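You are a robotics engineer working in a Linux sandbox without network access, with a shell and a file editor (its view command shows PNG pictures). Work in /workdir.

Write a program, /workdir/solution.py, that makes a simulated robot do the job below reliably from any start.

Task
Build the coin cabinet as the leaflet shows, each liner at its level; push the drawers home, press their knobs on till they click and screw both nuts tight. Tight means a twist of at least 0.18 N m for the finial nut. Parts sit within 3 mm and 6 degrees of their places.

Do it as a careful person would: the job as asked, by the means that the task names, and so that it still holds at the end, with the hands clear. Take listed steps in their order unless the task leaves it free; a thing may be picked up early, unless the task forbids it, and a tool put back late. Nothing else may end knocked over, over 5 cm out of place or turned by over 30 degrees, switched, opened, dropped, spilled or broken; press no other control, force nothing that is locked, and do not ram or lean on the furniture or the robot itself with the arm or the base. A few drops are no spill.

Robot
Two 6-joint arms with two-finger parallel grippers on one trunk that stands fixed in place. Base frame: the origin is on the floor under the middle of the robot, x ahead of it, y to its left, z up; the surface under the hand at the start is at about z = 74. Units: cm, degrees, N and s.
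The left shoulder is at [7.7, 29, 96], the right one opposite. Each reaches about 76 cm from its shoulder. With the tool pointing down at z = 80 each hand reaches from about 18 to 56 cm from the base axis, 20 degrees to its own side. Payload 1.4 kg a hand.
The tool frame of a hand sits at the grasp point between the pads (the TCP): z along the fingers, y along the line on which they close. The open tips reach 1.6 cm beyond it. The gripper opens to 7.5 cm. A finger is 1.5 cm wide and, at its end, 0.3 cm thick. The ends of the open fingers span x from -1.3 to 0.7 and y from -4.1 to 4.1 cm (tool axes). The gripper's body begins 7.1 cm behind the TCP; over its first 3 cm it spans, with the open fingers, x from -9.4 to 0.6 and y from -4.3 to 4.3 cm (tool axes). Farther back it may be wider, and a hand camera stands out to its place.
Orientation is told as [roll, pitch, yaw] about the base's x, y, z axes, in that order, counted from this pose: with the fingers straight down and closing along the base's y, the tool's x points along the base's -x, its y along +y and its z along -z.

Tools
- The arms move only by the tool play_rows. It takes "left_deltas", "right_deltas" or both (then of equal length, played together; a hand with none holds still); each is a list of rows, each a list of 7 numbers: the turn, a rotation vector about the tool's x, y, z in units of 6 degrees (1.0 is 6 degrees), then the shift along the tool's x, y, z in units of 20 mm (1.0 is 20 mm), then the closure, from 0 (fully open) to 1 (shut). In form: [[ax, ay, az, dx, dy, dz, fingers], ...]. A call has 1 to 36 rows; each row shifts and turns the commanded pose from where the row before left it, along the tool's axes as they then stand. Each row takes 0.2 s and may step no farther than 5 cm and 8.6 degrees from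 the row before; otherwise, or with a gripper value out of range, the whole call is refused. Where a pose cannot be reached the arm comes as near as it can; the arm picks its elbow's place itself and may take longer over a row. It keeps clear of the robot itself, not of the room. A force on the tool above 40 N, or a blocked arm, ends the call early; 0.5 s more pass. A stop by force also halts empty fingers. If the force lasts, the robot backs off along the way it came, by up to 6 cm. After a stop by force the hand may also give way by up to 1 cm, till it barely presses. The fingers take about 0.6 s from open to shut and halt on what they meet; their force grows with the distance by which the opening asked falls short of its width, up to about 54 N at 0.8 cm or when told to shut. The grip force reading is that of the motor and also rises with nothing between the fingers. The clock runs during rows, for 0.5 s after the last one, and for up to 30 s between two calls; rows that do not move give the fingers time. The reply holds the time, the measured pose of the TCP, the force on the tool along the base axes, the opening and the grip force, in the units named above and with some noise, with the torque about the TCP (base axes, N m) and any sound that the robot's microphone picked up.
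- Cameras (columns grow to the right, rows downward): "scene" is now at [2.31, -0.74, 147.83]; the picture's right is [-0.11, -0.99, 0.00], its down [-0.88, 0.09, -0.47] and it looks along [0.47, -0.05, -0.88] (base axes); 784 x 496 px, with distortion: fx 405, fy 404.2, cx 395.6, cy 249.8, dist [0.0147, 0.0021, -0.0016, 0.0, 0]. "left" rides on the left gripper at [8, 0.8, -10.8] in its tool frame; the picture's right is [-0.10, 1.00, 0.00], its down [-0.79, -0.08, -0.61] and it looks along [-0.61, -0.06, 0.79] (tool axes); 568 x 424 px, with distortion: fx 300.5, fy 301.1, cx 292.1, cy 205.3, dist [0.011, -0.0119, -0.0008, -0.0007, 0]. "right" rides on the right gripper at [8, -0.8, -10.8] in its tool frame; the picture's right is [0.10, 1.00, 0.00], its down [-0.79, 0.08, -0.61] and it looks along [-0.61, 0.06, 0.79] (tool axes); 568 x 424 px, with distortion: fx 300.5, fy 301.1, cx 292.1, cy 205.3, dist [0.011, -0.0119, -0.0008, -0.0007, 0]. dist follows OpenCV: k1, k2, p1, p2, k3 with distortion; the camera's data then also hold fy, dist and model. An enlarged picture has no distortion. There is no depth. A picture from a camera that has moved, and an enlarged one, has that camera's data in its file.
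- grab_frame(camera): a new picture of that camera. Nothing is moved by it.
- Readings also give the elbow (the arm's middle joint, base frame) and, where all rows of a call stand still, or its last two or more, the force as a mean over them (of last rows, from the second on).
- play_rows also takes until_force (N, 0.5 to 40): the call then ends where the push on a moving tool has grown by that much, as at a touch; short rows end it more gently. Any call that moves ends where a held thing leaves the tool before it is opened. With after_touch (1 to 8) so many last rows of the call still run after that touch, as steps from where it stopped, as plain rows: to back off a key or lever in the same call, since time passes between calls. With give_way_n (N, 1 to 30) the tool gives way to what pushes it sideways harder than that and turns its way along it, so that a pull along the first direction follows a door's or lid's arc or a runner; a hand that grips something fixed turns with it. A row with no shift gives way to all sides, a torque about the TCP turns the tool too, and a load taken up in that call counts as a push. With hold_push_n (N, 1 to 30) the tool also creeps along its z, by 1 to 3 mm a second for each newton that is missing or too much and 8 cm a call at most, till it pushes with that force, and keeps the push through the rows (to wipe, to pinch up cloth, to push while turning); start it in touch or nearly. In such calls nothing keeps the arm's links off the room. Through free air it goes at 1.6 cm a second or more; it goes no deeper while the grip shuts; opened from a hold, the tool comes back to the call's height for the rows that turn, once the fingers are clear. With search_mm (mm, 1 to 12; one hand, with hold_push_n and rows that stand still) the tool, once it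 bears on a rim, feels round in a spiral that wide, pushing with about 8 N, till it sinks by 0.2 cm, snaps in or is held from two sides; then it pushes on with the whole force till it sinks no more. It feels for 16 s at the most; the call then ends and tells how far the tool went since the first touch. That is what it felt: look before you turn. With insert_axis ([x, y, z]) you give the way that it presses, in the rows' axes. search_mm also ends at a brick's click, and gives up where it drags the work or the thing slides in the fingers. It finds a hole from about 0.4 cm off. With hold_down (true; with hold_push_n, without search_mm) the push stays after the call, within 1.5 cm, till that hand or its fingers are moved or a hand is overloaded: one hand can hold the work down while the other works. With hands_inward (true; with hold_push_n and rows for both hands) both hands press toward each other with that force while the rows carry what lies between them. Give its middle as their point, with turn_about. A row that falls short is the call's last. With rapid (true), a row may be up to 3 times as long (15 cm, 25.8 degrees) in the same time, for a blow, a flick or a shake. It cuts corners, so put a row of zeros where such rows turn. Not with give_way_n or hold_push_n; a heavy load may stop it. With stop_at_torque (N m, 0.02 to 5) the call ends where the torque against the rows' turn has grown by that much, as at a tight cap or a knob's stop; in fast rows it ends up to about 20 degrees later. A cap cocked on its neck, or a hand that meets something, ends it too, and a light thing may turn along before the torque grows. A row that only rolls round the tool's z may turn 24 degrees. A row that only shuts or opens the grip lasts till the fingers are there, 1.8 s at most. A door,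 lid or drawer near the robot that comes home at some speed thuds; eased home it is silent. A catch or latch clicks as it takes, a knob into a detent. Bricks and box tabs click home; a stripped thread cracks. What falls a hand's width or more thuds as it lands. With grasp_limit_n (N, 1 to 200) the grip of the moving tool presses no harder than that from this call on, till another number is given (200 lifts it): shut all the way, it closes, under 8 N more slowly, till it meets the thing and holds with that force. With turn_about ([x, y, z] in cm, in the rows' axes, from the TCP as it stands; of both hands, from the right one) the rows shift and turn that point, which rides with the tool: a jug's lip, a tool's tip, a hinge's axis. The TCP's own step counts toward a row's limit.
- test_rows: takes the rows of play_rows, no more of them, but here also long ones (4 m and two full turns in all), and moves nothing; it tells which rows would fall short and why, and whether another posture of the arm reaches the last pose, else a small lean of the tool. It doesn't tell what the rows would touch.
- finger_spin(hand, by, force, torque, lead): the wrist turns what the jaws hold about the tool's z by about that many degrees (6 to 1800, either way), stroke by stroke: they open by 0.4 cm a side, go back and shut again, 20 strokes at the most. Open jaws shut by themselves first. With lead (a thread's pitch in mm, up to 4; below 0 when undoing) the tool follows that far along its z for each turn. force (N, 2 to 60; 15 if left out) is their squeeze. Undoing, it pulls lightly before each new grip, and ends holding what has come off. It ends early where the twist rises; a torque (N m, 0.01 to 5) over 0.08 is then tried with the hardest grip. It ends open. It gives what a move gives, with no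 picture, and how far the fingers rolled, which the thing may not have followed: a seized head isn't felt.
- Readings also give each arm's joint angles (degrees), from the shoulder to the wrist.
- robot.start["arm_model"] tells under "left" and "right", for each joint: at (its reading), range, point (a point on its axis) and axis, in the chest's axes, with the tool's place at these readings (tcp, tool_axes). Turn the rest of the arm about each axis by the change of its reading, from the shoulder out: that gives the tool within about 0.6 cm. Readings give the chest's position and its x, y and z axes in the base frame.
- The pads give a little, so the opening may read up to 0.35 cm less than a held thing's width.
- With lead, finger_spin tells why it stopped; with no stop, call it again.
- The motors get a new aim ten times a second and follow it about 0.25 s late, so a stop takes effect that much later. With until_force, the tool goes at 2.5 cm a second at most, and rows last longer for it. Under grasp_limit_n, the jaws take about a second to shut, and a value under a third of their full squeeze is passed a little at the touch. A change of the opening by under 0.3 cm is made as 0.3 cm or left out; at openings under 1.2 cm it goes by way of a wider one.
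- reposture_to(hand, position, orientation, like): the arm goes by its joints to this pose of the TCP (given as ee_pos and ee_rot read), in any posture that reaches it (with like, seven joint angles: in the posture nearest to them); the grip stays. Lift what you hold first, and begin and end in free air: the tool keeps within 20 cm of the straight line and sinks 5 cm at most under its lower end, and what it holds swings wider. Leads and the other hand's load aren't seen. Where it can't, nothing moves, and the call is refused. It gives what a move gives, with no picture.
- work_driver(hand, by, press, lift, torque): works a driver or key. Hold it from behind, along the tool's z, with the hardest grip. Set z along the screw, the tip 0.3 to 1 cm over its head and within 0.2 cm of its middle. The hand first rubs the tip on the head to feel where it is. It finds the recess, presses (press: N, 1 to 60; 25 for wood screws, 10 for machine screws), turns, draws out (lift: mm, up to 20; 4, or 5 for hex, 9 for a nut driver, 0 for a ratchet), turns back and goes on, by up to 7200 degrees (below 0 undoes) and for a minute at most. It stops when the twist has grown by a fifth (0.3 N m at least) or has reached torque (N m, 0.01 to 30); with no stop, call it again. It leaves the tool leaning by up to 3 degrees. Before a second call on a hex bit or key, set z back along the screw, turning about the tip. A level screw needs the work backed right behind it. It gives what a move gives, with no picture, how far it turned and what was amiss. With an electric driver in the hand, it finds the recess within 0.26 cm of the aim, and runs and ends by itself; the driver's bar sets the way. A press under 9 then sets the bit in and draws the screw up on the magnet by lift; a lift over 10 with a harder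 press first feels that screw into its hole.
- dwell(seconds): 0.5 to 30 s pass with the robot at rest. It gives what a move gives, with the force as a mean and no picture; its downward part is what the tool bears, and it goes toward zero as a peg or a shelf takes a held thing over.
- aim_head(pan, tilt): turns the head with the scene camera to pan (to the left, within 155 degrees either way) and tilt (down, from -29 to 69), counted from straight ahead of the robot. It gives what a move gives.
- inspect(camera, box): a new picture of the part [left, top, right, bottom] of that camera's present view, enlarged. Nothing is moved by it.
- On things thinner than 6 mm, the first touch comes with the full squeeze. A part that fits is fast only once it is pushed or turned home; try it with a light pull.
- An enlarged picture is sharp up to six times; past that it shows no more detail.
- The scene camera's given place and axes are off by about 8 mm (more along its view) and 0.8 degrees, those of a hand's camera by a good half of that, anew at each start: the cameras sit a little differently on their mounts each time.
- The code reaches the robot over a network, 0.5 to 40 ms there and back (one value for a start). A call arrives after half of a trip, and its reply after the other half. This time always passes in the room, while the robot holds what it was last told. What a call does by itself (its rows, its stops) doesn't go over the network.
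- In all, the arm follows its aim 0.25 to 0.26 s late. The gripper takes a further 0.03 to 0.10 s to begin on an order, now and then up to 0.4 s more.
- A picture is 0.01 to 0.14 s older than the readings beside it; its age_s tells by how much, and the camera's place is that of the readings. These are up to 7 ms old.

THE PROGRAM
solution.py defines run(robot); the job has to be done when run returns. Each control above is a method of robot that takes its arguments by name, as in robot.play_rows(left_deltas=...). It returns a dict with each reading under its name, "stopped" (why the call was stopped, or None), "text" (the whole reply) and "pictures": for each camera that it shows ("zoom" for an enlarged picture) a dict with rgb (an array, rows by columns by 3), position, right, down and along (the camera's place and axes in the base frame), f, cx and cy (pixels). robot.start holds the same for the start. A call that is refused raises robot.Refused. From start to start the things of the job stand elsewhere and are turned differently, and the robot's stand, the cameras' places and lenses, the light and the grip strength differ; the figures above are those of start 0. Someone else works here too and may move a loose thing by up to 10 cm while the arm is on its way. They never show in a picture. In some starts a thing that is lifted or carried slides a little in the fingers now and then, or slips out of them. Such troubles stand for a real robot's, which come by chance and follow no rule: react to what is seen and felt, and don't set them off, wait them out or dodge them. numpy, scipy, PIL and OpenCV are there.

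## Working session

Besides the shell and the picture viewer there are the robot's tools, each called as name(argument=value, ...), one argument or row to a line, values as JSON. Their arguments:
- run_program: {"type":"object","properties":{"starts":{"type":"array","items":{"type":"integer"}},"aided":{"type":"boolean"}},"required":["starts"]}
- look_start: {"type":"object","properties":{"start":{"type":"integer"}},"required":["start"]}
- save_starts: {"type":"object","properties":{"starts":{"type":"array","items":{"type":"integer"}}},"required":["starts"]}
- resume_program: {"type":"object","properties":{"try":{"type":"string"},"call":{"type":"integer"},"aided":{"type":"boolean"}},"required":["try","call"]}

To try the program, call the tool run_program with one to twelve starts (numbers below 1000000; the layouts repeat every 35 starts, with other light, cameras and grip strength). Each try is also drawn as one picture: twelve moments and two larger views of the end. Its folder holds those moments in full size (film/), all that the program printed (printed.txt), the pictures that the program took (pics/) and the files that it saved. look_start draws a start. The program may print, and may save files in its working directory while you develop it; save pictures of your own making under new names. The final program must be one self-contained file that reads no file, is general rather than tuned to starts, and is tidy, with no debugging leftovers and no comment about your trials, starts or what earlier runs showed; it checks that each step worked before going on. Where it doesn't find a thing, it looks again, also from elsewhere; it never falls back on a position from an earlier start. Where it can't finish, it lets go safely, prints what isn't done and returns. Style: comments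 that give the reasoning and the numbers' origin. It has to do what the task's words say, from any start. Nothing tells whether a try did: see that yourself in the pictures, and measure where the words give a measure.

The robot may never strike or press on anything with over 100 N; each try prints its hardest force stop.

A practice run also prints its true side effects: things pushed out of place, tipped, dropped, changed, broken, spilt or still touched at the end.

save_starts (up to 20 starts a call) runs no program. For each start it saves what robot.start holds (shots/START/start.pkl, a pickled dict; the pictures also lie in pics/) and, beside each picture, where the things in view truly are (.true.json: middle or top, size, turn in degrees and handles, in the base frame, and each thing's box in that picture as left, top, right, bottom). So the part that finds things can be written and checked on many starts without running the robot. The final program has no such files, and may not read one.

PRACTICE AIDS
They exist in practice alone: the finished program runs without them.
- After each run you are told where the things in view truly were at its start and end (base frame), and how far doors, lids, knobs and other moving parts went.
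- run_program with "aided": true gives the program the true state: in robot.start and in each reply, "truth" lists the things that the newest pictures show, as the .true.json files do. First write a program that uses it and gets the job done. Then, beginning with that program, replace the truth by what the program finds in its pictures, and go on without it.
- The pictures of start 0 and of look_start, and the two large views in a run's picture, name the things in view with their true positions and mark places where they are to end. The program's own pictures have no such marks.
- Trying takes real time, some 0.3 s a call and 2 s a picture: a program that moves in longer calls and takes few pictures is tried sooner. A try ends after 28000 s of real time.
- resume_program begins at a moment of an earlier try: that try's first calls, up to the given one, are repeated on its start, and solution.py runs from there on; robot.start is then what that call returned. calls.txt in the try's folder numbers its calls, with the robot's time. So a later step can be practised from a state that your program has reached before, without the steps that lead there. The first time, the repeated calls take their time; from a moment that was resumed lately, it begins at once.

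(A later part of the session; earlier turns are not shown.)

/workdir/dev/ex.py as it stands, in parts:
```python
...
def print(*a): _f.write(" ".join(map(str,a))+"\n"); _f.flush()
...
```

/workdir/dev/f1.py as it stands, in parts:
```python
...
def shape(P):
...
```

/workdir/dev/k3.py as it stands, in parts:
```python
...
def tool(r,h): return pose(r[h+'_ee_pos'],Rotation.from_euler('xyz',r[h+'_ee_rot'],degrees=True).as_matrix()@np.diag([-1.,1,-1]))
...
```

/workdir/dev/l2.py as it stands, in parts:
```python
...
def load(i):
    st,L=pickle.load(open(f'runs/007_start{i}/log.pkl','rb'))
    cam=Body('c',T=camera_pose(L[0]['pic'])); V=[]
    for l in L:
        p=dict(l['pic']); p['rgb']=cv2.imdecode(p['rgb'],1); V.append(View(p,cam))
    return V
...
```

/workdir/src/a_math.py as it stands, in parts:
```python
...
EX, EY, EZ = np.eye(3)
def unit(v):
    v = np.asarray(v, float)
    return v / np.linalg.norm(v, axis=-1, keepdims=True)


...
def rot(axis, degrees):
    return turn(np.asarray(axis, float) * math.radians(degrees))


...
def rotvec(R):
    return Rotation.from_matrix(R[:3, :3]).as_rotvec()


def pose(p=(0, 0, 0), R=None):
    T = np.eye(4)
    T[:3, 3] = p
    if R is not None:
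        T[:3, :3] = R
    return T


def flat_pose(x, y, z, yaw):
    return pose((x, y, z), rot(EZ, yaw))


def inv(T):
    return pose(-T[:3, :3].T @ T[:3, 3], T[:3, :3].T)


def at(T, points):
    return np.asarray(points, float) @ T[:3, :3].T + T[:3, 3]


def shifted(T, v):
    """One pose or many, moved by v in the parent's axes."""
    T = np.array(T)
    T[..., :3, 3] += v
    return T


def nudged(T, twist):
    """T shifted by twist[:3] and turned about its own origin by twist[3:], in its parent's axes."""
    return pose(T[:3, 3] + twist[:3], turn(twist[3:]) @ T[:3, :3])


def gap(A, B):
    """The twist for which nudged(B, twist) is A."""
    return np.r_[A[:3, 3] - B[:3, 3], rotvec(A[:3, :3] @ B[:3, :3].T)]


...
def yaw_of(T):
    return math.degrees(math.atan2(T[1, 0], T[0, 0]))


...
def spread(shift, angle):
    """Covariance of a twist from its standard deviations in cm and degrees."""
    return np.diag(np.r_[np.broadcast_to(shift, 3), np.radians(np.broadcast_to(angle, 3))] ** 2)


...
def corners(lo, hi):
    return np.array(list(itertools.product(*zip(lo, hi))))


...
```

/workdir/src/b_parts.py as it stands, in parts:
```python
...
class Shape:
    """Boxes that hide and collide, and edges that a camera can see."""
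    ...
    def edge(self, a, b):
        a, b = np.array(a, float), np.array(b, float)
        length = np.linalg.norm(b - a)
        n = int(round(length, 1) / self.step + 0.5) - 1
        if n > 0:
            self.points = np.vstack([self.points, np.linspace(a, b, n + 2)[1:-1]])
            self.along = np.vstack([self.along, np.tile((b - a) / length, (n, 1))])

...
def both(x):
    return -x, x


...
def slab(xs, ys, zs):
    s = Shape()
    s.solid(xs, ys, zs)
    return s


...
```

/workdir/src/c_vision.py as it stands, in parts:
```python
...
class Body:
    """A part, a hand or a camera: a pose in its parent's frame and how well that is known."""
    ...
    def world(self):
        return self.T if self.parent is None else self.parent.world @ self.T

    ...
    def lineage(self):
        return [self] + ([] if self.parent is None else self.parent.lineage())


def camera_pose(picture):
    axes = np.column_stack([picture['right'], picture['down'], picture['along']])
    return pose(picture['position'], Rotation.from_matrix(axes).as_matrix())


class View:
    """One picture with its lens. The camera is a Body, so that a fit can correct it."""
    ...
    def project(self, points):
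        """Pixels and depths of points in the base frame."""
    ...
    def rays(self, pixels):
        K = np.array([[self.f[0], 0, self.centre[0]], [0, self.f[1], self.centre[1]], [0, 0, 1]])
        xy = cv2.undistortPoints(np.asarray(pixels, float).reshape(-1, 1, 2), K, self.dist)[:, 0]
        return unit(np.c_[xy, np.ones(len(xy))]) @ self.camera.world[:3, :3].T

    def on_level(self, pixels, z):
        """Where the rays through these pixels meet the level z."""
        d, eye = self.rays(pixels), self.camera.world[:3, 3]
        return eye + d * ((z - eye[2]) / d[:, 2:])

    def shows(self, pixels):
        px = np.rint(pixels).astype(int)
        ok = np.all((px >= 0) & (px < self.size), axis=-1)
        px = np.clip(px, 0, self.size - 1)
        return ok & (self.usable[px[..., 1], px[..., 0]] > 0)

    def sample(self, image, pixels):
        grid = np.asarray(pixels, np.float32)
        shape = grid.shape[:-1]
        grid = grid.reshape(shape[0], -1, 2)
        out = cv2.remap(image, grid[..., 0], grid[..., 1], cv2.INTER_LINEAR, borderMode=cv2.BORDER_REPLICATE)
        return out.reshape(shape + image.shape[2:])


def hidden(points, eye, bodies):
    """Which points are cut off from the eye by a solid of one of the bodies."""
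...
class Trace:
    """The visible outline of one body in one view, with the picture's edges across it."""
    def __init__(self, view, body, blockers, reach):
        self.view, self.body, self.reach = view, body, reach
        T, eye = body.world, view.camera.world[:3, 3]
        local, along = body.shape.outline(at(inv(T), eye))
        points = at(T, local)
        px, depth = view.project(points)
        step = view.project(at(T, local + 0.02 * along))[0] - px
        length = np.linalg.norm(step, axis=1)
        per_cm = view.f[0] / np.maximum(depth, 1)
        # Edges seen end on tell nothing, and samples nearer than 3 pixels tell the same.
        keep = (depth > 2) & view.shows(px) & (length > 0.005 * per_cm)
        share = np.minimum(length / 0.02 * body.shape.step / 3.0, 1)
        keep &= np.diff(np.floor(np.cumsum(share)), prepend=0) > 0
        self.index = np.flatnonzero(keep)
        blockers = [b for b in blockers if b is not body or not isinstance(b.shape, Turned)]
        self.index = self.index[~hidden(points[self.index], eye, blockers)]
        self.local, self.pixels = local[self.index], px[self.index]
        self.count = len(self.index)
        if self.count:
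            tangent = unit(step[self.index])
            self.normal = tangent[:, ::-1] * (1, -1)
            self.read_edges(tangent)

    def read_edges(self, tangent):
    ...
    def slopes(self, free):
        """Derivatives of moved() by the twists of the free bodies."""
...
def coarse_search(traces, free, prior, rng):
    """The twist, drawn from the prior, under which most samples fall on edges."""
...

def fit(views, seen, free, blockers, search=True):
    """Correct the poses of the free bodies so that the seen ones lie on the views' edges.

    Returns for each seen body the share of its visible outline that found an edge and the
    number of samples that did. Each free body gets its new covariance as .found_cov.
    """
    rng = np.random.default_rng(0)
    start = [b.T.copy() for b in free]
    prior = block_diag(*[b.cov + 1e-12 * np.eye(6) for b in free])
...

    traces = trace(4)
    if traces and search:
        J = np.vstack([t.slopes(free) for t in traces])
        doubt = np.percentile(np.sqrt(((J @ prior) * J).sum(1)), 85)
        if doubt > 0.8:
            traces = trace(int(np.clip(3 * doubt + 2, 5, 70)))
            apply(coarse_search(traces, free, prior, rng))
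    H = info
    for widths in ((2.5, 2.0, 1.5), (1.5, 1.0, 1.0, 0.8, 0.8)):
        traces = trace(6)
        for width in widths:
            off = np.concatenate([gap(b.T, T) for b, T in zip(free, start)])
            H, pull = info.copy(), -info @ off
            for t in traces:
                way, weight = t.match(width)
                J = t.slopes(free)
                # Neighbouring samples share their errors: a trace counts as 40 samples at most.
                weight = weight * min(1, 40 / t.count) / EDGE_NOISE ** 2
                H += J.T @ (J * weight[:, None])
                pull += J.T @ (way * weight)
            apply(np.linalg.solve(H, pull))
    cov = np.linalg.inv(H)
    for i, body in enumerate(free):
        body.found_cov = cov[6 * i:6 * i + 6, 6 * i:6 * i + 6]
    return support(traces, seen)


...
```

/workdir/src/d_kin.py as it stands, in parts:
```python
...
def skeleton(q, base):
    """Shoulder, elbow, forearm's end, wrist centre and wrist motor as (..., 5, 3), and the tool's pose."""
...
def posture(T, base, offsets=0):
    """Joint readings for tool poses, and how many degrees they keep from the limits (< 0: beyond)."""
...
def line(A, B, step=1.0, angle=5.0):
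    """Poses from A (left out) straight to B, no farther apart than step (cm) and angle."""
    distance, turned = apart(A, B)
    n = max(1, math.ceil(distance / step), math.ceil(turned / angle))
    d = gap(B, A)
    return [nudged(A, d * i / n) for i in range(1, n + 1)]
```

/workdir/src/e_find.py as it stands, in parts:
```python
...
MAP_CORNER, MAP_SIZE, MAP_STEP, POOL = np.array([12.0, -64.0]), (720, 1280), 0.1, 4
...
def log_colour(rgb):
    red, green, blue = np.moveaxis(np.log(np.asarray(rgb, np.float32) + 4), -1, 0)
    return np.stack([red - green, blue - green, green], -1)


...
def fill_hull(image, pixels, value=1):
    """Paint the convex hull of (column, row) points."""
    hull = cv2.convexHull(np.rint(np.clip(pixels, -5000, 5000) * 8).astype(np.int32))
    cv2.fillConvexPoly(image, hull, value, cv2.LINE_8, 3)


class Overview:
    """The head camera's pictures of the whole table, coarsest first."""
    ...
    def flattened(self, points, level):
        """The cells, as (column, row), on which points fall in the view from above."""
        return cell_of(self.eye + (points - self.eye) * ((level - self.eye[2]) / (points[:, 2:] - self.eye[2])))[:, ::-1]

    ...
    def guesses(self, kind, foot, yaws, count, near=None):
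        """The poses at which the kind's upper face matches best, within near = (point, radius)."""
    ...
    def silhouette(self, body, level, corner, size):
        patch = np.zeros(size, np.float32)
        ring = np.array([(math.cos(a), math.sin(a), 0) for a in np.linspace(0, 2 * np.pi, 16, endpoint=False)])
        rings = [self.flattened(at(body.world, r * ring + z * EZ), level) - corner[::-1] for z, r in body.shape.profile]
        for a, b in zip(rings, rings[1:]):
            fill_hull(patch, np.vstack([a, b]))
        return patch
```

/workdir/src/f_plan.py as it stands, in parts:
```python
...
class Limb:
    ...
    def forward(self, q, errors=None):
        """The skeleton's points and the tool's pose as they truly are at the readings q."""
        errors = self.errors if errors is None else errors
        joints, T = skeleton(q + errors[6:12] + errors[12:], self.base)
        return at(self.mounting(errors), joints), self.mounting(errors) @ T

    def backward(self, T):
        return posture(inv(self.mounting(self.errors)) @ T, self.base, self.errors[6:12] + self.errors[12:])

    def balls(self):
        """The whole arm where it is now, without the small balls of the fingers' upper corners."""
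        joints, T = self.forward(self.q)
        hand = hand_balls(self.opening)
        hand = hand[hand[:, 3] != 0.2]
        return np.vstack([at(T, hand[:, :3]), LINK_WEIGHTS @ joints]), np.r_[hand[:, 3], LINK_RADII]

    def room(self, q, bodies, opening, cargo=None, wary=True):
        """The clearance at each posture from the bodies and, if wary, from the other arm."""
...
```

```bash
cd /workdir; python - <<'E'
s=open('src/c_vision.py').read()
a=s.index("def fit("); b=s.index("    H = info\n")
s=s[:a]+'''def fit(views, seen, free, blockers, searches=None):
    """Correct the poses of the free bodies so that the seen ones lie on the views' edges.

    searches lists pairs like (seen, free) for which a coarse search comes first. Returns for
    each seen body the share of its visible outline that found an edge and the number of
    samples that did. Each free body gets its new covariance as .found_cov.
    """
    rng = np.random.default_rng(0)
    start = [b.T.copy() for b in free]

    def prior(bodies):
        return block_diag(*[b.cov + 1e-12 * np.eye(6) for b in bodies])

    def trace(bodies, reach):
        traces = [Trace(v, b, blockers, reach) for v in views for b in bodies]
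        return [t for t in traces if t.count >= 3]

    def apply(bodies, twist):
        for i, body in enumerate(bodies):
            body.T = nudged(body.T, twist[6 * i:6 * i + 6])

    for shown, moved in [(seen, free)] if searches is None else searches:
        traces = trace(shown, 0)
        if traces:
            J = np.vstack([t.slopes(moved) for t in traces])
            doubt = np.percentile(np.sqrt(((J @ prior(moved)) * J).sum(1)), 85)
            if doubt > 1.0:
                traces = trace(shown, int(np.clip(3 * doubt + 2, 5, 70)))
                apply(moved, coarse_search(traces, moved, prior(moved), rng))
    info = np.linalg.inv(prior(free))
'''+s[b+len("    H = info\n"):]
s=s.replace("        traces = trace(6)\n","        traces = trace(seen, 6)\n").replace("apply(np.linalg.solve(H, pull))","apply(free, np.linalg.solve(H, pull))")
s=s.replace('''            self.read_edges(tangent)
''','''            if reach:
                self.read_edges(tangent)
''')
s=s.replace('''        self.index = self.index[~hidden(points[self.index], eye, blockers)]
''','''        if len(self.index):
            self.index = self.index[~hidden(points[self.index], eye, blockers)]
''')
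s=s.replace('''    def sample(self, image, pixels):''','''    def cover_balls(self, centres, radii):
        pixels, depths = self.project(centres)
        for pixel, depth, radius in zip(pixels, depths, radii):
            if depth > radius:
                # Off the axis a ball's picture is stretched.
                size = self.f[0] * (radius + 0.25) / depth * math.hypot(1, *(pixel - self.centre) / self.f)
                cv2.circle(self.usable, tuple(int(c) for c in pixel), int(size) + 1, 0, -1)

    def sample(self, image, pixels):''')
open('src/c_vision.py','w').write(s)
E
cat > src/g_arm.py <<'E'
# ---------------------------------------------------------------------------
# Driving an arm
# ---------------------------------------------------------------------------
class Trouble(Exception):
    """Something did not go as planned; the step may be tried again."""


def finger_outline():
    """The edges of the open fingers that the hand's own camera sees against the room."""
    s = Shape()
    s.step = 0.1
    inner = [(-3.933, 0, -3), (-2.987, 0, -1.5), (-2.06, 0, 0), (-0.652, 0, 1.6), (0.519, 0, 1.6)]
    outer = [(0.519 + 0.046 * (FINGERTIP - z), y, z) for z, y in
             ((1.6, 0.203), (0.3, 0.412), (-1, 0.557), (-2.3, 0.981), (-3.6, 1.481), (-4.9, 1.949))]
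    for hand, chain in itertools.product(both(1), (inner, outer)):
        points = (np.array(chain) + (0, 3.805, 0)) * (1, hand, 1)
        for a, b in zip(points, points[1:]):
            s.edge(a, b)
    return s


def read_pose(reply, name):
    R = Rotation.from_euler('xyz', reply[name + '_ee_rot'], degrees=True).as_matrix()
    return pose(reply[name + '_ee_pos'], R @ np.diag([-1.0, 1, -1]))


class Arm(Limb):
    # N m for each degree by which a joint is held off its aim, from pressing on the table.
    STIFFNESS = np.array([5.0, 6.0, 5.0, 0.5, 0.32, 0.19])

    def __init__(self, robot, name, side):
        super().__init__(side)
        self.robot, self.name, self.held, self.closure = robot, name, None, 0.0
        self.tool = Body(name + ' hand')
        self.q = self.aim = posture(read_pose(robot.start, name), self.base)[0]
        self.read(robot.start)
        # The camera's true place on the hand shows in where it sees the fingers.
        picture = robot.start['pictures'][name]
        self.camera = Body(name + ' camera', None, inv(read_pose(robot.start, name)) @ camera_pose(picture),
                           spread(0.5, 0.5), self.tool)
        dark = np.clip(picture['rgb'].max(2, keepdims=True), 55, 120).repeat(3, 2)
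        fit([View({**picture, 'rgb': dark}, self.camera)], [Body('fingers', finger_outline(), parent=self.tool)],
            [self.camera], [])

    def read(self, reply):
        q = posture(read_pose(reply, self.name), self.base)[0]
        kept = np.r_[np.ones(12), np.full(6, math.exp(-np.abs(q - self.q) @ JOINT_REACH / 40))]
        self.errors = self.errors * kept
        self.doubt = self.doubt * np.outer(kept, kept) + np.diag((1 - kept ** 2) * np.r_[np.zeros(12), self.DRIFT ** 2])
        self.q, self.opening = q, reply[self.name + '_opening']
        self.force = np.array(reply.get(self.name + '_mean force', reply[self.name + '_wrist_force']))
        self.torque = np.array(reply[self.name + '_torque'])
        self.tool.T = self.forward(q)[1]

    def expect(self):
        """Make ready for a fit: how unsure the hand's pose is. Returns its slopes by the errors."""
        T = self.tool.T = self.forward(self.q)[1]
        J = np.array([gap(self.forward(self.q, self.errors + 1e-4 * e)[1], T) for e in np.eye(18)]).T / 1e-4
        self.doubt[12:, 12:] += np.diag((0.25 * self.DRIFT) ** 2)
        self.tool.cov = J @ self.doubt @ J.T
        return J

    def learn(self, J):
        """Carry the pose that a fit found for the hand over into the errors (a Kalman step)."""
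        gain = self.doubt @ J.T @ np.linalg.inv(self.tool.cov)
        self.errors = self.errors + gain @ gap(self.tool.T, self.forward(self.q)[1])
        self.doubt = self.doubt - gain @ (self.tool.cov - self.tool.found_cov) @ gain.T
        self.tool.T = self.forward(self.q)[1]

    def view(self, points=None):
        """A picture from the hand's camera, enlarged round the points if there are any."""
        if points is None:
            view = self.wide = View(self.robot.grab_frame(camera=self.name)['pictures'][self.name], self.camera)
        else:
            view = enlarged(self.robot, self.name, self.wide, points)
        solids = [corners((-9.4, -4.5, -8.5), (1.1, 4.5, -6.5))]
        for hand, pair in itertools.product(both(1), zip(FINGER, FINGER[1:])):
            solids.append([(x, hand * (self.opening / 2 + y), z) for z, lo, hi, t in pair for x in (lo, hi) for y in (0, t)])
        for solid in solids:
            fill_hull(view.usable, view.project(at(self.tool.T, solid))[0], 0)
        view.usable = cv2.erode(view.usable, np.ones((5, 5)))
        view.cover_balls(*self.other.balls())
        return view

    def rows(self, aims):
        T = skeleton(np.vstack([self.aim, aims]), self.base)[1]
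        steps = [inv(A) @ B for A, B in zip(T, T[1:])]
        self.aim = np.array(aims[-1])
        return [[float(v) for v in (*np.degrees(rotvec(D)) / 6, *D[:3, 3] / 2, self.closure)] for D in steps]

    def heed(self, reply):
        """Take in the readings after a move; a move that was stopped is trouble."""
        self.read(reply)
        self.other.read(reply)
        if reply['stopped']:
            self.aim = self.q
            raise Trouble(f'the {self.name} arm {reply["stopped"]}')
        return reply

    def play(self, aims, **options):
        for i in range(0, len(aims), 36):
            self.heed(self.robot.play_rows(**{self.name + '_deltas': self.rows(aims[i:i + 36])}, **options))

    def paced(self, way, speed):
        """Aims, one a row, that run from the present aim through the postures at speed (cm/s)."""
        way = np.vstack([self.aim, way])
        fine = np.vstack([way[:1]] + [np.linspace(a, b, 2 + int(np.abs(b - a).max()))[1:] for a, b in zip(way, way[1:])])
        T = skeleton(fine, self.base)[1]
        shift = np.linalg.norm(np.diff(T[:, :3, 3], axis=0), axis=1)
        angle = np.degrees(Rotation.from_matrix(T[1:, :3, :3] @ np.swapaxes(T[:-1, :3, :3], 1, 2)).magnitude())
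        # A row lasts 0.2 s and may turn by 8.6 degrees. The first and last rows are shorter.
        clock = np.r_[0, np.cumsum(np.maximum(shift / (0.2 * speed), angle / min(8, speed)) + 1e-9)]
        for n in itertools.count(1):
            share = np.minimum(1, np.minimum(np.arange(1, n + 1), np.arange(n, 0, -1)) / 2.5)
            if share.sum() >= clock[-1]:
                times = np.cumsum(share) * clock[-1] / share.sum()
                return np.array([np.interp(times, clock, joint) for joint in fine.T]).T

    def follow(self, way, speed=18):
        """Run through the postures in free air."""
        # At rest in free air a joint stays within its friction of the aim; if not, the aim is misjudged.
        if np.any(np.abs(self.aim - self.q) > (0.7, 0.9, 0.9, 1.5, 1.5, 1.5)):
            self.aim = self.q
        self.play(self.paced(way, speed))

    def reach(self, poses):
        q, slack = self.backward(np.array(poses))
        if np.min(slack) < -1:
            raise Trouble(f'the {self.name} arm cannot reach there')
        return q

    def slide(self, T, speed=6):
        """Go straight to the pose, keeping the lag by which the arm now trails its aim."""
        self.play(self.paced(self.reach(line(self.tool.T, T)) + self.aim - self.q, speed))

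    def miss(self, T, points):
        """How far the worst of the points (in the tool's frame) lies from where T would put it."""
        return np.linalg.norm(at(T, points) - at(self.tool.T, points), axis=1).max()

    def settle(self, T, points=((0, 0, 1.6), (0, 0, -2), (-2, 0, 0)), within=0.07, tries=6):
        """Creep onto the pose. The joints stick and slip by a millimetre, so this takes a few goes."""
        if self.miss(T, points) > 0.5:
            self.slide(T)
        for _ in range(tries):
            if self.miss(T, points) < within:
                break
            self.play(self.paced([self.aim + 0.7 * (self.reach(T) - self.q)], 6))

    def lead(self, force, point):
        """By how much the aim has to lead for the hand to exert the force (N) at a point."""
        T, local = self.tool.T, at(inv(self.tool.T), point)
        moves = (at_many(self.forward(self.q + 1e-3 * np.eye(6))[1], local) - at(T, local)) / math.radians(1e-3)
        return moves @ force / 100 / self.STIFFNESS

    def open_to(self, opening, **options):
        self.closure = float(np.clip(1 - opening / FULL_OPENING, 0, 1))
        self.play([self.aim], **options)


def at_many(T, point):
    return T[:, :3, :3] @ point + T[:, :3, 3]


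def enlarged(robot, name, view, points):
    """A new picture of that part of the view in which the points lie."""
    pixels = np.clip(view.project(np.asarray(points))[0], 0, view.size)
    middle, span = (pixels.max(0) + pixels.min(0)) / 2, np.ptp(pixels, axis=0)
    # Enlarging stays sharp up to six times.
    half = view.size * np.clip((span / view.size).max() + 0.02, 1 / 6, 1) / 2
    middle = np.clip(middle, half, view.size - half)
    box = [int(c) for c in (*(middle - half), *(middle + half))]
    return View(robot.inspect(camera=name, box=box)['pictures']['zoom'], view.camera)
E
cat >> src/e_find.py <<'E'

    def explain(self, mask, level, body, poses):
        """The best of the poses (each may shift a little) for a round part on the brass mask.

        Returns the share of the silhouette that is brass, its area, and the pose.
        """
        best = (0, 0, None)
        for T in poses:
            body.T = T
            corner = np.rint(self.flattened(at(T, [(0, 0, 0.8)]), level)[0, ::-1]).astype(int) - 22
            patch = self.silhouette(body, level, corner, (45, 45))
            window = cv2.getRectSubPix(mask, (61, 61), tuple(float(c) for c in corner[::-1] + 22))
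            # Brass just outside of the silhouette speaks against it, but less than a gap inside.
            halo = cv2.dilate(patch, np.ones((5, 5))) - patch
            match = cv2.matchTemplate(window, patch - 0.5 * halo, cv2.TM_CCORR)
            _, score, _, (j, i) = cv2.minMaxLoc(match)
            if score / patch.sum() > best[0]:
                best = (score / patch.sum(), patch.sum(), shifted(T, (np.array([i, j, 8]) - 8) * MAP_STEP))
        return best


def sheet_corners(view, table):
    """The leaflet's corners in the picture, clockwise from the top left: the topmost large white patch."""
    colour = log_colour(cv2.blur(view.rgb, (2, 2))) - table
    white = (colour[..., 1] > 0.25) & (colour[..., 2] > -0.1) & (np.abs(colour[..., 0] + 0.15) < 0.2) & (view.usable > 0)
    white = cv2.morphologyEx(white.astype(np.uint8), cv2.MORPH_OPEN, np.ones((3, 3)))
    outlines = cv2.findContours(cv2.dilate(white, np.ones((2, 2))), cv2.RETR_EXTERNAL, cv2.CHAIN_APPROX_SIMPLE)[0]
    large = [o for o in outlines if cv2.contourArea(o) > 3000]
    if not large:
        return None
    hull = cv2.convexHull(min(large, key=lambda o: o[:, 0, 1].min()))
    quad = cv2.approxPolyN(hull.astype(np.float32), 4).reshape(4, 2)
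    return quad[np.argsort(np.arctan2(*(quad - quad.mean(0)).T[::-1]))]


# The leaflet is an A3 sheet that leans back by 30 degrees. The parts boxes of its steps 4 to 7
# show each level's liner at these places, in cm from the top left corner.
SHEET, SHEET_LEAN = (42.0, 29.7), 30
LINER_ICONS = ((29.2, 3.9), (37.3, 3.9), (4.9, 12.6), (13.0, 12.6))


def liner_order(view, quad):
    """The liners' colours from the lowest drawer up; quad holds the sheet's corners in the view."""
    H = cv2.getPerspectiveTransform(np.float32([(0, 0), (1, 0), (1, 1), (0, 1)]) * np.float32(SHEET), np.float32(quad))
    # Hue and strength of the printed colours against the white paper, as in log_colour.
    prints = {'green': (-0.7, -0.2), 'red': (1.0, 0.0), 'blue': (-0.5, 0.55), 'orange': (0.55, -0.7)}
    match = []
    for icon in LINER_ICONS:
        spots = np.dstack(np.meshgrid(np.linspace(-1.1, 0.9, 21), np.linspace(-0.8, 0.8, 17))) + icon
        colour = log_colour(view.sample(view.rgb, cv2.perspectiveTransform(spots, H))).reshape(-1, 3)
        tint = colour[:, :2] - np.median(colour[:, :2], 0)
        tint = tint[np.argsort(-np.linalg.norm(tint, axis=1))[:25]].mean(0)
        match.append(unit(list(prints.values())) @ unit(tint))
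    levels, colours = linear_sum_assignment(match, maximize=True)
    sure = np.array(match)[levels, colours].min() > 0.6
    return [list(prints)[k] for k in colours] if sure else None
E
```

```text
(no output)
```

```bash
cd /workdir; cat > src/h_bench.py <<'E'
# ---------------------------------------------------------------------------
# The bench: what lies where, kept up to date by looking
# ---------------------------------------------------------------------------
class Part(Body):
    def __init__(self, kind, name=None):
        super().__init__(name or kind, SHAPES[kind])
        self.kind, self.found = kind, False

    @property
    def middle(self):
        return at(self.world, self.shape.corners.mean(0))


def lying(x, y, z, yaw):
    """The pose of a knob that lies on the level z, its pin pointing along yaw."""
    return flat_pose(x, y, z + 0.9, yaw) @ pose((0.55, 0, 0), rot(EY, -90))


def resting(shift, angle):
    """The doubt in the pose of a thing that stands flat on something."""
    return spread((shift, shift, 0.04), (0.3, 0.3, angle))


# The trays have a place for each of these kinds: tray, then x, y and turn on it.
HOLDERS = {'left side': ('left tray', [(10.0, y, yaw) for y in both(9) for yaw in both(90)]),
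           'back': ('left tray', [(15.2, 0, 0)]), 'board': ('right tray', [(15.25, -9.54, 0)]),
           'drawer': ('left tray', [(x, y, 0) for x in (-15.5, -3.1) for y in (7.5, -7.5)])}
HOLDERS['right side'] = HOLDERS['left side']
SEEN = 0.5      # the share of its visible outline that a part must show to count as being there


class Bench:
    def __init__(self, robot):
        self.robot = robot
        self.arms = self.left, self.right = Arm(robot, 'left', 1), Arm(robot, 'right', -1)
        self.left.other, self.right.other = self.right, self.left
        self.head, self.wide, self.order = Body('head camera'), None, None
        self.trays = {kind: Part(kind) for kind in ('left tray', 'right tray')}
        self.plinth, self.back, self.top, self.board = (Part(kind) for kind in ('plinth', 'back', 'top', 'board'))
        self.sides = [Part('left side'), Part('right side')]
        self.liners = {colour: Part(colour, colour + ' liner') for colour in WELL_RADII}
        self.drawers, self.knobs, self.nuts = ([Part(kind, f'{kind} {i + 1}') for i in range(n)]
                                               for kind, n in (('drawer', 4), ('knob', 4), ('nut', 2)))
        self.parts = [*self.liners.values(), self.top, self.plinth, *self.sides, self.back, *self.drawers,
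                      self.board, *self.nuts, *self.knobs]
        # The table, the plate that carries the arms, and the head's mast.
        self.fixtures = {'table': Body('table', slab((0, 120), both(100), (TABLE_Z - 10, TABLE_Z))),
                         'plate': Body('plate', slab((-25, 15.6), both(42), (84, 90.2))),
                         'mast': Body('mast', slab((-10, 7), both(9), (60, 155)))}

    def things(self, *but):
        """All that stands on the table and whose place is known."""
        return [p for p in [*self.trays.values(), *self.parts] if p.found and not any(b in but for b in p.lineage())]

    def obstacles(self, *but):
        return self.things(*but) + list(self.fixtures.values())

    def level_at(self, point):
        """The height of what a thing lies on at this point: a tray or the table."""
        for tray in self.trays.values():
            if tray.found and np.all(np.abs(at(inv(tray.T), point)[:2]) < tray.shape.hi[0, :2]):
                return TABLE_Z + TRAY_HEIGHT
        return TABLE_Z

    def head_view(self, points=None):
        if points is None:
            picture = self.robot.grab_frame(camera='scene')['pictures']['scene']
            if self.wide is None:
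                self.head.T = camera_pose(picture)
            view = self.wide = View(picture, self.head)
        else:
            view = enlarged(self.robot, 'scene', self.wide, points)
        for arm in self.arms:
            view.cover_balls(*arm.balls())
        return view

    def overview(self):
        """The whole table, and the part within the arms' reach in twelve enlarged pieces."""
        wide = self.head_view()
        pixels = np.clip(wide.project(corners((17, -56, 75), (72, 58, 88)))[0], 0, wide.size)
        columns, rows = (np.linspace(lo, hi, n + 1) for lo, hi, n in zip(pixels.min(0), pixels.max(0), (4, 3)))
        return Overview([wide] + [self.head_view(wide.on_level(corners(lo, hi), TABLE_Z)) for lo, hi in (
            ((columns[i], rows[j]), (columns[i + 1], rows[j + 1])) for i in range(4) for j in range(3))])

    def spot(self, part, starts, overview, doubt=(0.4, 4)):
        """Fit the part from each of the poses and keep the best fit, if it is good enough."""
        others, best = self.things(part), (SEEN, None)
        for T in starts:
            part.T, part.cov = T, resting(*doubt)
            outline = at(T, part.shape.corners)
            if len({self.level_at(corner) for corner in outline}) > 1:
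                # It may lean on a tray's edge.
                part.cov = spread((doubt[0], doubt[0], 0.2), (2, 2, doubt[1]))
            views = sorted(overview.views[1:] or overview.views, key=lambda v: -v.shows(v.project(outline)[0]).sum())
            share, count = fit(views[:2], [part], [part], others + [part])[part]
            crowded = any(np.linalg.norm(p.middle - part.middle) < 1.4 + 3 * (p.kind == part.kind == 'drawer') for p in others)
            log('   spot', part.name, part.T[:3, 3], round(yaw_of(part.T)), round(share, 2), count, crowded)  #DBG
            if share > best[0] and count >= 12 and not crowded:
                best = (share, part.T)
        part.found = best[1] is not None
        if part.found:
            part.T, part.cov = best[1], part.cov * 0.2
        return part.found

    def search(self, part, overview, near=None):
        """Look for a flat or upright part: first in its holder, then anywhere."""
        if part.kind in HOLDERS and self.trays[HOLDERS[part.kind][0]].found:
            tray, places = HOLDERS[part.kind]
            starts = [self.trays[tray].T @ flat_pose(x, y, TRAY_HEIGHT, yaw) for x, y, yaw in places]
            if any(self.spot(part, [T], overview) for T in starts) if part.kind == 'drawer' else self.spot(part, starts, overview):
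                return True
            near = near or (starts[0][:3, 3], 25)
        yaws = np.arange(0, 360 if part.kind in ('top', 'drawer') else 180, 5)
        for count in (2, 12):
            starts = []
            for T in overview.guesses(part.kind, TABLE_Z + 0.4, yaws, count, near):
                # The guess lies right in the picture; slide it along its ray onto what it stands on.
                face = at(T, FACES[part.kind][0] * EZ)
                rise = self.level_at(at(T, part.shape.corners.mean(0))) - T[2, 3]
                starts.append(shifted(T, (face - overview.eye) * rise / (face - overview.eye)[2]))
            if part.kind in ('top', 'left side', 'right side', 'board'):
                starts += [T @ flat_pose(0, 0, 0, 180) for T in starts]
            if self.spot(part, starts, overview):
                return True
        return False

    def search_brass(self, overview):
        """Explain the patches of brass by the nuts and knobs that are still missing."""
        level = TABLE_Z + 1.6
        mask = overview.brass(level, [p for p in self.things() if p not in self.trays.values()])
        probes = {'nut': Part('nut'), 'knob': Part('knob')}
        holders = [self.trays['right tray'].T @ pose((x, y, TRAY_HEIGHT + 0.68)) for x, y in KNOB_HOLDERS]
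        while missing := [p for p in self.nuts + self.knobs if not p.found]:
            _, most, _, (j, i) = cv2.minMaxLoc(cv2.blur(mask, (15, 15)))
            if most < 0.6:
                return
            x, y = MAP_CORNER + np.array([i, j]) * MAP_STEP
            foot = self.level_at((x, y, level))
            ray = np.array([x, y, level]) - overview.eye
            x, y, _ = overview.eye + ray * (foot + 0.9 - overview.eye[2]) / ray[2]
            options = [('nut', flat_pose(x, y, foot, 0))] + [('knob', lying(x, y, foot, yaw)) for yaw in range(0, 360, 20)]
            options += [('knob', T) for T in holders if math.hypot(T[0, 3] - x, T[1, 3] - y) < 1.0]
            ranked = sorted(((*overview.explain(mask, level, probes[kind], [T]), kind) for kind, T in options), key=lambda r: -r[0])
            log('  brass', round(x, 1), round(y, 1), [(r[3], round(r[0], 2)) for r in ranked[:4]])  #DBG
            part = next((p for p in missing if p.kind == ranked[0][3]), None)
            starts = [T for score, _, T, kind in ranked[:6] if kind == ranked[0][3] and score > max(0.5, ranked[0][0] - 0.1)]
            if part and starts and self.spot(part, starts, overview, (0.15, 8)):
                patch = overview.silhouette(part, level, np.zeros(2), MAP_SIZE)
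                mask[cv2.dilate(patch, np.ones((5, 5))) > 0] = 0
            else:
                cv2.circle(mask, (j, i), 9, 0, -1)

    def find_trays(self, overview):
        """Find the trays, and by them and the largest parts the true height and tilt of the head's camera."""
        for part in [*self.liners.values(), self.top, self.plinth]:
            yaws = np.arange(0, 360 if part is self.top else 180, 5)
            part.T = overview.guesses(part.kind, TABLE_Z + TRAY_HEIGHT * (part is not self.plinth), yaws, 1)[0]
        # The liners lie on or by the right tray, and the left tray is on the plinth's other side.
        middle = np.mean([p.middle for p in [*self.liners.values(), self.top]], 0)
        left, right = self.trays.values()
        right.T = overview.guesses(right.kind, TABLE_Z, np.arange(-4, 5), 1, (middle, 20))[0]
        left.T = overview.guesses(left.kind, TABLE_Z, np.arange(-4, 5), 1, (at(right.T, (0, 56, 0)), 6))[0]
        seen = [left, right, *self.liners.values(), self.top, self.plinth]
        left.found = right.found = True
        for part in seen[2:]:
            part.T[2, 3] = self.level_at(part.middle)
        for views in (overview.views[:1], overview.views[1:]):
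            self.head.cov = spread((0.01, 0.01, 1.2), (0.8, 0.8, 0.01))
            for part in seen:
                part.cov = spread((1.5, 1.5, 0.01), (0.02, 0.02, 3)) if part in (left, right) else resting(1.5, 3)
            shares = fit(views, seen, [self.head] + seen, seen, [])
        log('trays', gap(self.head.T, self.head_given), [(p.name, round(shares[p][0], 2)) for p in seen])  #DBG
        left.found = right.found = min(shares[left][0], shares[right][0]) > 0.3
        self.head.cov = spread(0.02, 0.02)
        left.cov = right.cov = spread((0.05, 0.05, 0.02), 0.1)
        # The right tray stands 35 cm from the wall.
        self.fixtures['wall'] = Body('wall', slab(both(70), (-60, -34.5), (0, 100)), right.T.copy())

    def read_leaflet(self, overview):
        quad = sheet_corners(overview.views[0], overview.table)
        if quad is None:
            return
        right, left = overview.views[0].on_level(quad[2:], TABLE_Z)
        across = unit(left - right)
        T = pose((left + right) / 2, np.c_[np.cross(across, EZ), across, EZ] @ rot(EY, SHEET_LEAN))
        self.fixtures['leaflet'] = Body('leaflet', slab((-0.8, 8), both(SHEET[0] / 2 + 1), (0, SHEET[1] + 1)), T)
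        points = overview.eye + 80 * overview.views[0].rays(quad)
        view = self.head_view(points)
        self.order = liner_order(view, view.project(points)[0])

    def faces_front(self, part, plate, view):
        """Whether brass shows at this point of the part's front; None if that face is out of sight."""
        point, eye = at(part.world, [plate]), view.camera.world[:3, 3]
        pixel = view.project(point)[0]
        if unit(eye - point[0]) @ part.world[:3, 0] > -0.12 or hidden(point, eye, self.things(part))[0] or not view.shows(pixel)[0]:
            return None
        spots = view.project(at(part.world, plate + np.linspace(-1.8, 1.8, 19)[:, None] * EY))[0]
        # Mahogany is much redder than it is green; brass is not.
        return np.median(log_colour(view.sample(view.rgb, spots))[..., 0]) < 0.52

    def orient_plinth(self):
        """Turn the plinth's frame so that its brass plate is in front. Returns whether that could be seen."""
        view = self.head_view(at(self.plinth.T, corners((-7, -9, 0), (7, 9, 2))))
        for _ in range(2):
            brass = self.faces_front(self.plinth, np.array([-6.68, 0, 0.86]), view)
            if not brass:
                self.plinth.T = self.plinth.T @ flat_pose(0, 0, 0, 180)
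            if brass is not None:
                return True
        return False

    def survey(self, overview):
        """Check that the loose parts are where they were last seen, and search for those that are not."""
        if not self.trays['left tray'].found:
            self.head_given = self.head.T.copy()  #DBG
            self.find_trays(overview)
            overview = Overview(overview.views)
        if self.order is None:
            self.read_leaflet(overview)
        for part in self.parts:
            if part.found and part.parent is None:
                self.spot(part, [part.T], overview, (0.2, 2))
        for part in self.parts:
            if not part.found and part.kind in FACES:
                self.search(part, overview)
        self.search_brass(overview)
E
cat > dev/lib.py <<'E'
import glob,os
for f in sorted(glob.glob('/workdir/src/*.py')):
    if f.split('/')[-1]<os.environ.get('UPTO','y'): exec(compile(open(f).read(),f,'exec'))
np.set_printoptions(precision=2,suppress=True,linewidth=170)
VERB=0
def log(*a):
    if VERB: print(*a)
def snap(*a,**k): pass
def draw(view,bodies,blockers=None,sc=1):
    im=view.rgb[...,::-1].copy(); im[view.usable==0]=im[view.usable==0]//2+np.uint8([60,0,0])
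    im=cv2.resize(im,None,fx=sc,fy=sc,interpolation=cv2.INTER_CUBIC)
    for b in bodies:
        t=Trace(view,b,blockers if blockers is not None else bodies,4)
        if not t.count: continue
        way,w=t.match(1.0)
        for p,a,c in zip(t.pixels,way,w):
            cv2.circle(im,tuple(int(v) for v in np.rint(((p+0.5)*sc-0.5)*16)),16,(0,255,0) if abs(a)<1.2 and c>0.15 else (255,0,255),-1,cv2.LINE_AA,4)
    return im
def tile(ims,cols,name):
    h=max(i.shape[0] for i in ims); w=max(i.shape[1] for i in ims)
    T=[np.pad(i,((0,h-i.shape[0]),(0,w-i.shape[1]),(0,0))) for i in ims]
    while len(T)%cols: T.append(T[0]*0)
    cv2.imwrite(f'/workdir/v/{name}.png',np.vstack([np.hstack(T[i:i+cols]) for i in range(0,len(T),cols)]))
class Fake:
    """Serves the head pictures of a recorded survey; zooms are cut from the recorded tiles."""
    def __init__(s,path):
        s.start,L=pickle.load(open(path,'rb')); s.P=[]
        for l in L:
            p=dict(l['pic']); p['rgb']=cv2.imdecode(p['rgb'],1); s.P.append(p)
        s.read=L[0]['read']; s.cam=Body('c',T=camera_pose(s.P[0])); s.V=[View(p,s.cam) for p in s.P]
    def grab_frame(s,camera): return {'pictures':{'scene':s.P[0]}}
    def inspect(s,camera,box):
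        p=s.P[0]; k=784/(box[2]-box[0]); z={**{n:p[n] for n in('position','right','down','along')},'f':p['f']*k,'cx':(p['cx']-box[0])*k,'cy':(p['cy']-box[1])*k,'rgb':np.zeros((496,784,3),np.uint8)}
        v=View(z,s.cam); g=np.dstack(np.meshgrid(np.arange(3.5,784,8),np.arange(3.5,496,8))); X=(s.cam.T[:3,3]+50*v.rays(g.reshape(-1,2))).reshape(62,98,3)
        for w in s.V:
            px=cv2.resize(w.project(X)[0].astype(np.float32),(784,496)); np.copyto(z['rgb'],w.sample(w.rgb,px),where=w.shows(px)[...,None])
        return {'pictures':{'zoom':z}}
E
cat > dev/s1.py <<'E'
exec(open('/workdir/dev/lib.py').read())
import json
VERB=int(os.environ.get('V',0))
for i in map(int,sys.argv[1:]):
    r=Fake(glob.glob(f'runs/0[01][75]_start{i}/log.pkl')[-1]); t=time.time(); B=Bench(r)
    for a in B.arms: a.read(r.read)
    o=B.overview(); t1=time.time(); B.survey(o); ok=B.orient_plinth()
    T=[x for f in glob.glob(f'shots/{i}/pics/*.true.json') for x in json.load(open(f))['things']]
    C=np.array([x['centre'] for x in T]); F=[p for p in B.parts if p.found and p.kind not in('nut','knob')]
    D=np.array([C[np.argmin(np.linalg.norm(C-p.middle,axis=1))]-p.middle for p in F]); A=np.c_[np.ones(len(F)),[p.middle[:2] for p in F]]
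    res=D-A@np.linalg.lstsq(A,D,rcond=None)[0]
    print(i,'%.0f+%.0fs'%(t1-t,time.time()-t1),'missing',[p.name for p in B.parts if not p.found],B.order,'plinth',ok,round(yaw_of(B.plinth.T)),'top',round(yaw_of(B.top.T)),'off',D.mean(0),'worst',F[np.abs(res).max(1).argmax()].name,np.abs(res).max().round(2),flush=True)
    r.V=r.P=None; B.wide=None; pickle.dump({p.name:(p.found,p.T) for p in B.parts+list(B.trays.values())}|{k:(1,b.T) for k,b in B.fixtures.items()},open(f'v/lay{i}.pkl','wb'))
    if VERB: tile([draw(o.views[k],B.things(),sc=1) for k in(7,8,10,11)],2,'a')
E
V=1 python dev/s1.py 0
```

```text
Traceback (most recent call last):
  File "/workdir/dev/s1.py", line 5, in <module>
    r=Fake(glob.glob(f'runs/0[01][75]_start{i}/log.pkl')[-1]); t=time.time(); B=Bench(r)
  File "<string>", line 29, in __init__
cv2.error: OpenCV(4.12.0) /io/opencv/modules/imgcodecs/src/loadsave.cpp:1268: error: (-215:Assertion failed) buf.checkVector(1, CV_8U) > 0 in function 'imdecode_'
```

```bash
cd /workdir; sed -i "s/0\[01\]\[75\]_start/007_start/" dev/s1.py; V=1 python dev/s1.py 0 | cut -c1-150
```

```text
trays [-0.    0.    0.52 -0.   -0.    0.  ] [('left tray', np.float64(0.4)), ('right tray', np.float64(0.73)), ('green liner', np.float64(0.93)), ('re
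   spot green liner [ 41.51 -20.31  74.79] 0 0.98 584 False
   spot green liner [ 41.51 -20.32  74.79] -180 0.97 584 False
   spot red liner [ 28.09 -14.39  74.58] 154 0.89 481 False
   spot red liner [ 41.5  -20.29  74.82] 0 0.87 420 True
   spot blue liner [ 41.64 -33.34  74.77] 0 0.9 550 False
   spot blue liner [ 41.64 -33.34  74.77] -180 0.89 550 False
   spot orange liner [ 30.89 -33.45  74.76] 0 0.95 671 False
   spot orange liner [ 30.89 -33.45  74.76] -180 0.95 664 False
   spot top [ 53.98 -22.97  75.05] 0 0.96 1074 False
   spot top [ 54.09 -23.02  74.89] -180 0.79 836 False
   spot top [ 53.96 -22.97  75.07] -180 0.8 851 False
   spot top [ 54.1  -23.02  74.88] 0 0.95 1057 False
   spot plinth [50.32 -3.39 73.94] -2 0.96 328 False
   spot plinth [50.31 -3.39 73.94] 178 0.95 328 False
   spot left side [49.65 16.63 74.83] -90 0.53 778 False
   spot left side [47.79 16.19 74.82] 90 0.59 309 False
   spot left side [50.03 34.12 74.8 ] -90 0.53 595 False
   spot left side [47.59 33.91 74.83] 90 0.49 218 False
   spot right side [47.77 16.52 74.82] -90 0.51 227 True
   spot right side [47.72 15.41 74.81] 90 0.47 510 True
   spot right side [47.58 33.9  74.84] -90 0.52 269 False
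   spot right side [50.01 34.1  74.79] 90 0.43 538 False
   spot back [53.15 25.8  74.82] 0 0.38 167 False
   spot back [51.33 34.43 74.82] 0 0.62 170 False
   spot back [53.16 17.65 74.8 ] 0 0.64 259 False
   spot drawer 1 [24.68 33.72 74.76] -1 0.64 476 False
   spot drawer 2 [24.68 33.72 74.76] -1 0.66 463 True
   spot drawer 2 [24.59 18.82 74.74] 0 0.56 469 False
   spot drawer 3 [24.68 33.72 74.76] -1 0.66 463 True
   spot drawer 3 [24.59 18.82 74.74] 0 0.58 457 True
   spot drawer 3 [34.29 33.63 74.77] -1 0.51 372 False
   spot drawer 4 [24.68 33.72 74.76] -1 0.66 463 True
   spot drawer 4 [24.59 18.82 74.74] 0 0.58 457 True
   spot drawer 4 [34.28 33.64 74.77] -1 0.51 343 True
   spot drawer 4 [34.21 18.61 74.83] 0 0.43 346 False
   spot drawer 4 [26.03 18.81 74.74] 0 0.96 582 True
   spot drawer 4 [26.1  33.73 74.74] -1 0.96 301 True
   spot drawer 4 [26.03 18.81 74.74] 0 0.96 582 True
   spot drawer 4 [26.1  33.73 74.74] -1 0.96 301 True
   spot drawer 4 [35.86 18.7  74.76] 179 0.69 649 True
   spot drawer 4 [35.06 33.57 74.79] 179 0.68 395 True
   spot drawer 4 [38.38 18.68 74.72] 0 0.97 371 False
   spot drawer 4 [38.41 33.6  74.75] -1 0.89 278 True
   spot drawer 4 [48.05 33.44 74.75] 179 0.74 263 True
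   spot drawer 4 [38.45 33.57 74.73] -1 0.94 361 True
   spot drawer 4 [38.38 18.68 74.72] 0 0.96 367 False
   spot drawer 4 [48.9  33.43 74.75] 179 0.72 239 False
   spot drawer 4 [47.43 34.23 74.54] 32 0.32 88 False
   spot drawer 4 [25.35 33.74 74.74] -1 0.8 361 True
   spot board [ 58.1  -39.43  74.78] 1 0.97 396 False
  brass 69.5 -39.8 [('nut', np.float32(0.85)), ('knob', np.float32(0.84)), ('knob', np.float32(0.84)), ('knob', np.float32(0.84))]
   spot nut 1 [ 70.6  -40.26  74.02] 10 1.0 56 False
  brass 30.4 -45.8 [('knob', np.float32(0.87)), ('knob', np.float32(0.82)), ('knob', np.float32(0.81)), ('knob', np.float32(0.81))]
   spot knob 1 [ 29.86 -46.32  75.65] 60 0.94 63 False
   spot knob 1 [ 29.92 -46.44  75.46] 30 0.9 46 False
   spot knob 1 [ 29.78 -46.28  75.77] -6 0.85 64 False
   spot knob 1 [ 30.91 -45.69  75.73] 5 0.49 42 False
   spot knob 1 [ 30.92 -45.96  75.45] -175 0.65 44 False
   spot knob 1 [ 29.29 -45.8   75.46] -170 0.46 33 False
  brass 48.1 -34.2 [('knob', np.float32(0.85)), ('knob', np.float32(0.84)), ('knob', np.float32(0.84)), ('knob', np.float32(0.84))]
   spot knob 2 [ 49.28 -34.15  75.69] -8 0.52 25 False
   spot knob 2 [ 48.6  -35.38  75.7 ] 119 0.51 24 False
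   spot knob 2 [ 48.97 -34.05  75.72] 102 0.48 23 False
   spot knob 2 [ 48.39 -35.08  75.69] -88 0.61 30 False
   spot knob 2 [ 49.31 -34.15  75.68] 2 0.51 24 False
   spot knob 2 [ 48.36 -35.04  75.71] 49 0.57 27 False
  brass 34.8 -25.7 [('knob', np.float32(0.77)), ('knob', np.float32(0.73)), ('knob', np.float32(0.72)), ('knob', np.float32(0.71))]
   spot knob 3 [ 35.13 -24.96  75.66] 61 0.69 70 False
   spot knob 3 [ 34.84 -24.74  75.69] -102 0.67 68 False
   spot knob 3 [ 35.23 -24.77  75.67] 71 0.48 49 False
   spot knob 3 [ 34.16 -26.49  75.69] 65 0.67 68 False
   spot knob 3 [ 34.47 -26.46  75.7 ] -105 0.58 61 False
   spot knob 3 [ 34.6  -26.5   75.68] 84 0.53 56 False
  brass 34.9 -44.1 [('knob', np.float32(0.77)), ('knob', np.float32(0.77)), ('knob', np.float32(0.76)), ('knob', np.float32(0.76))]
   spot knob 4 [ 34.14 -43.09  75.69] 118 0.76 64 False
   spot knob 4 [ 35.22 -44.45  75.69] -37 0.77 60 False
   spot knob 4 [ 34.14 -43.08  75.69] 127 0.76 62 False
   spot knob 4 [ 35.25 -44.43  75.69] 141 0.82 61 False
   spot knob 4 [ 35.07 -44.55  75.7 ] 127 0.69 54 False
   spot knob 4 [ 34.34 -42.98  75.7 ] 125 0.64 60 False
  brass 56.0 -50.4 [('knob', np.float32(0.81)), ('knob', np.float32(0.79)), ('knob', np.float32(0.74)), ('knob', np.float32(0.72))]
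  brass 20.7 -48.6 [('knob', np.float32(0.54)), ('knob', np.float32(0.54)), ('knob', np.float32(0.53)), ('knob', np.float32(0.53))]
  brass 20.8 -17.6 [('knob', np.float32(0.49)), ('knob', np.float32(0.49)), ('knob', np.float32(0.48)), ('knob', np.float32(0.48))]
  brass 20.8 -13.7 [('knob', np.float32(0.49)), ('knob', np.float32(0.48)), ('knob', np.float32(0.48)), ('knob', np.float32(0.48))]
  brass 21.0 -50.2 [('knob', np.float32(0.48)), ('knob', np.float32(0.46)), ('knob', np.float32(0.45)), ('knob', np.float32(0.45))]
0 5+14s missing ['nut 2'] ['green', 'red', 'blue', 'orange'] plinth True -2 top 0 off [1.67 0.83 0.09] worst back 3.06
```

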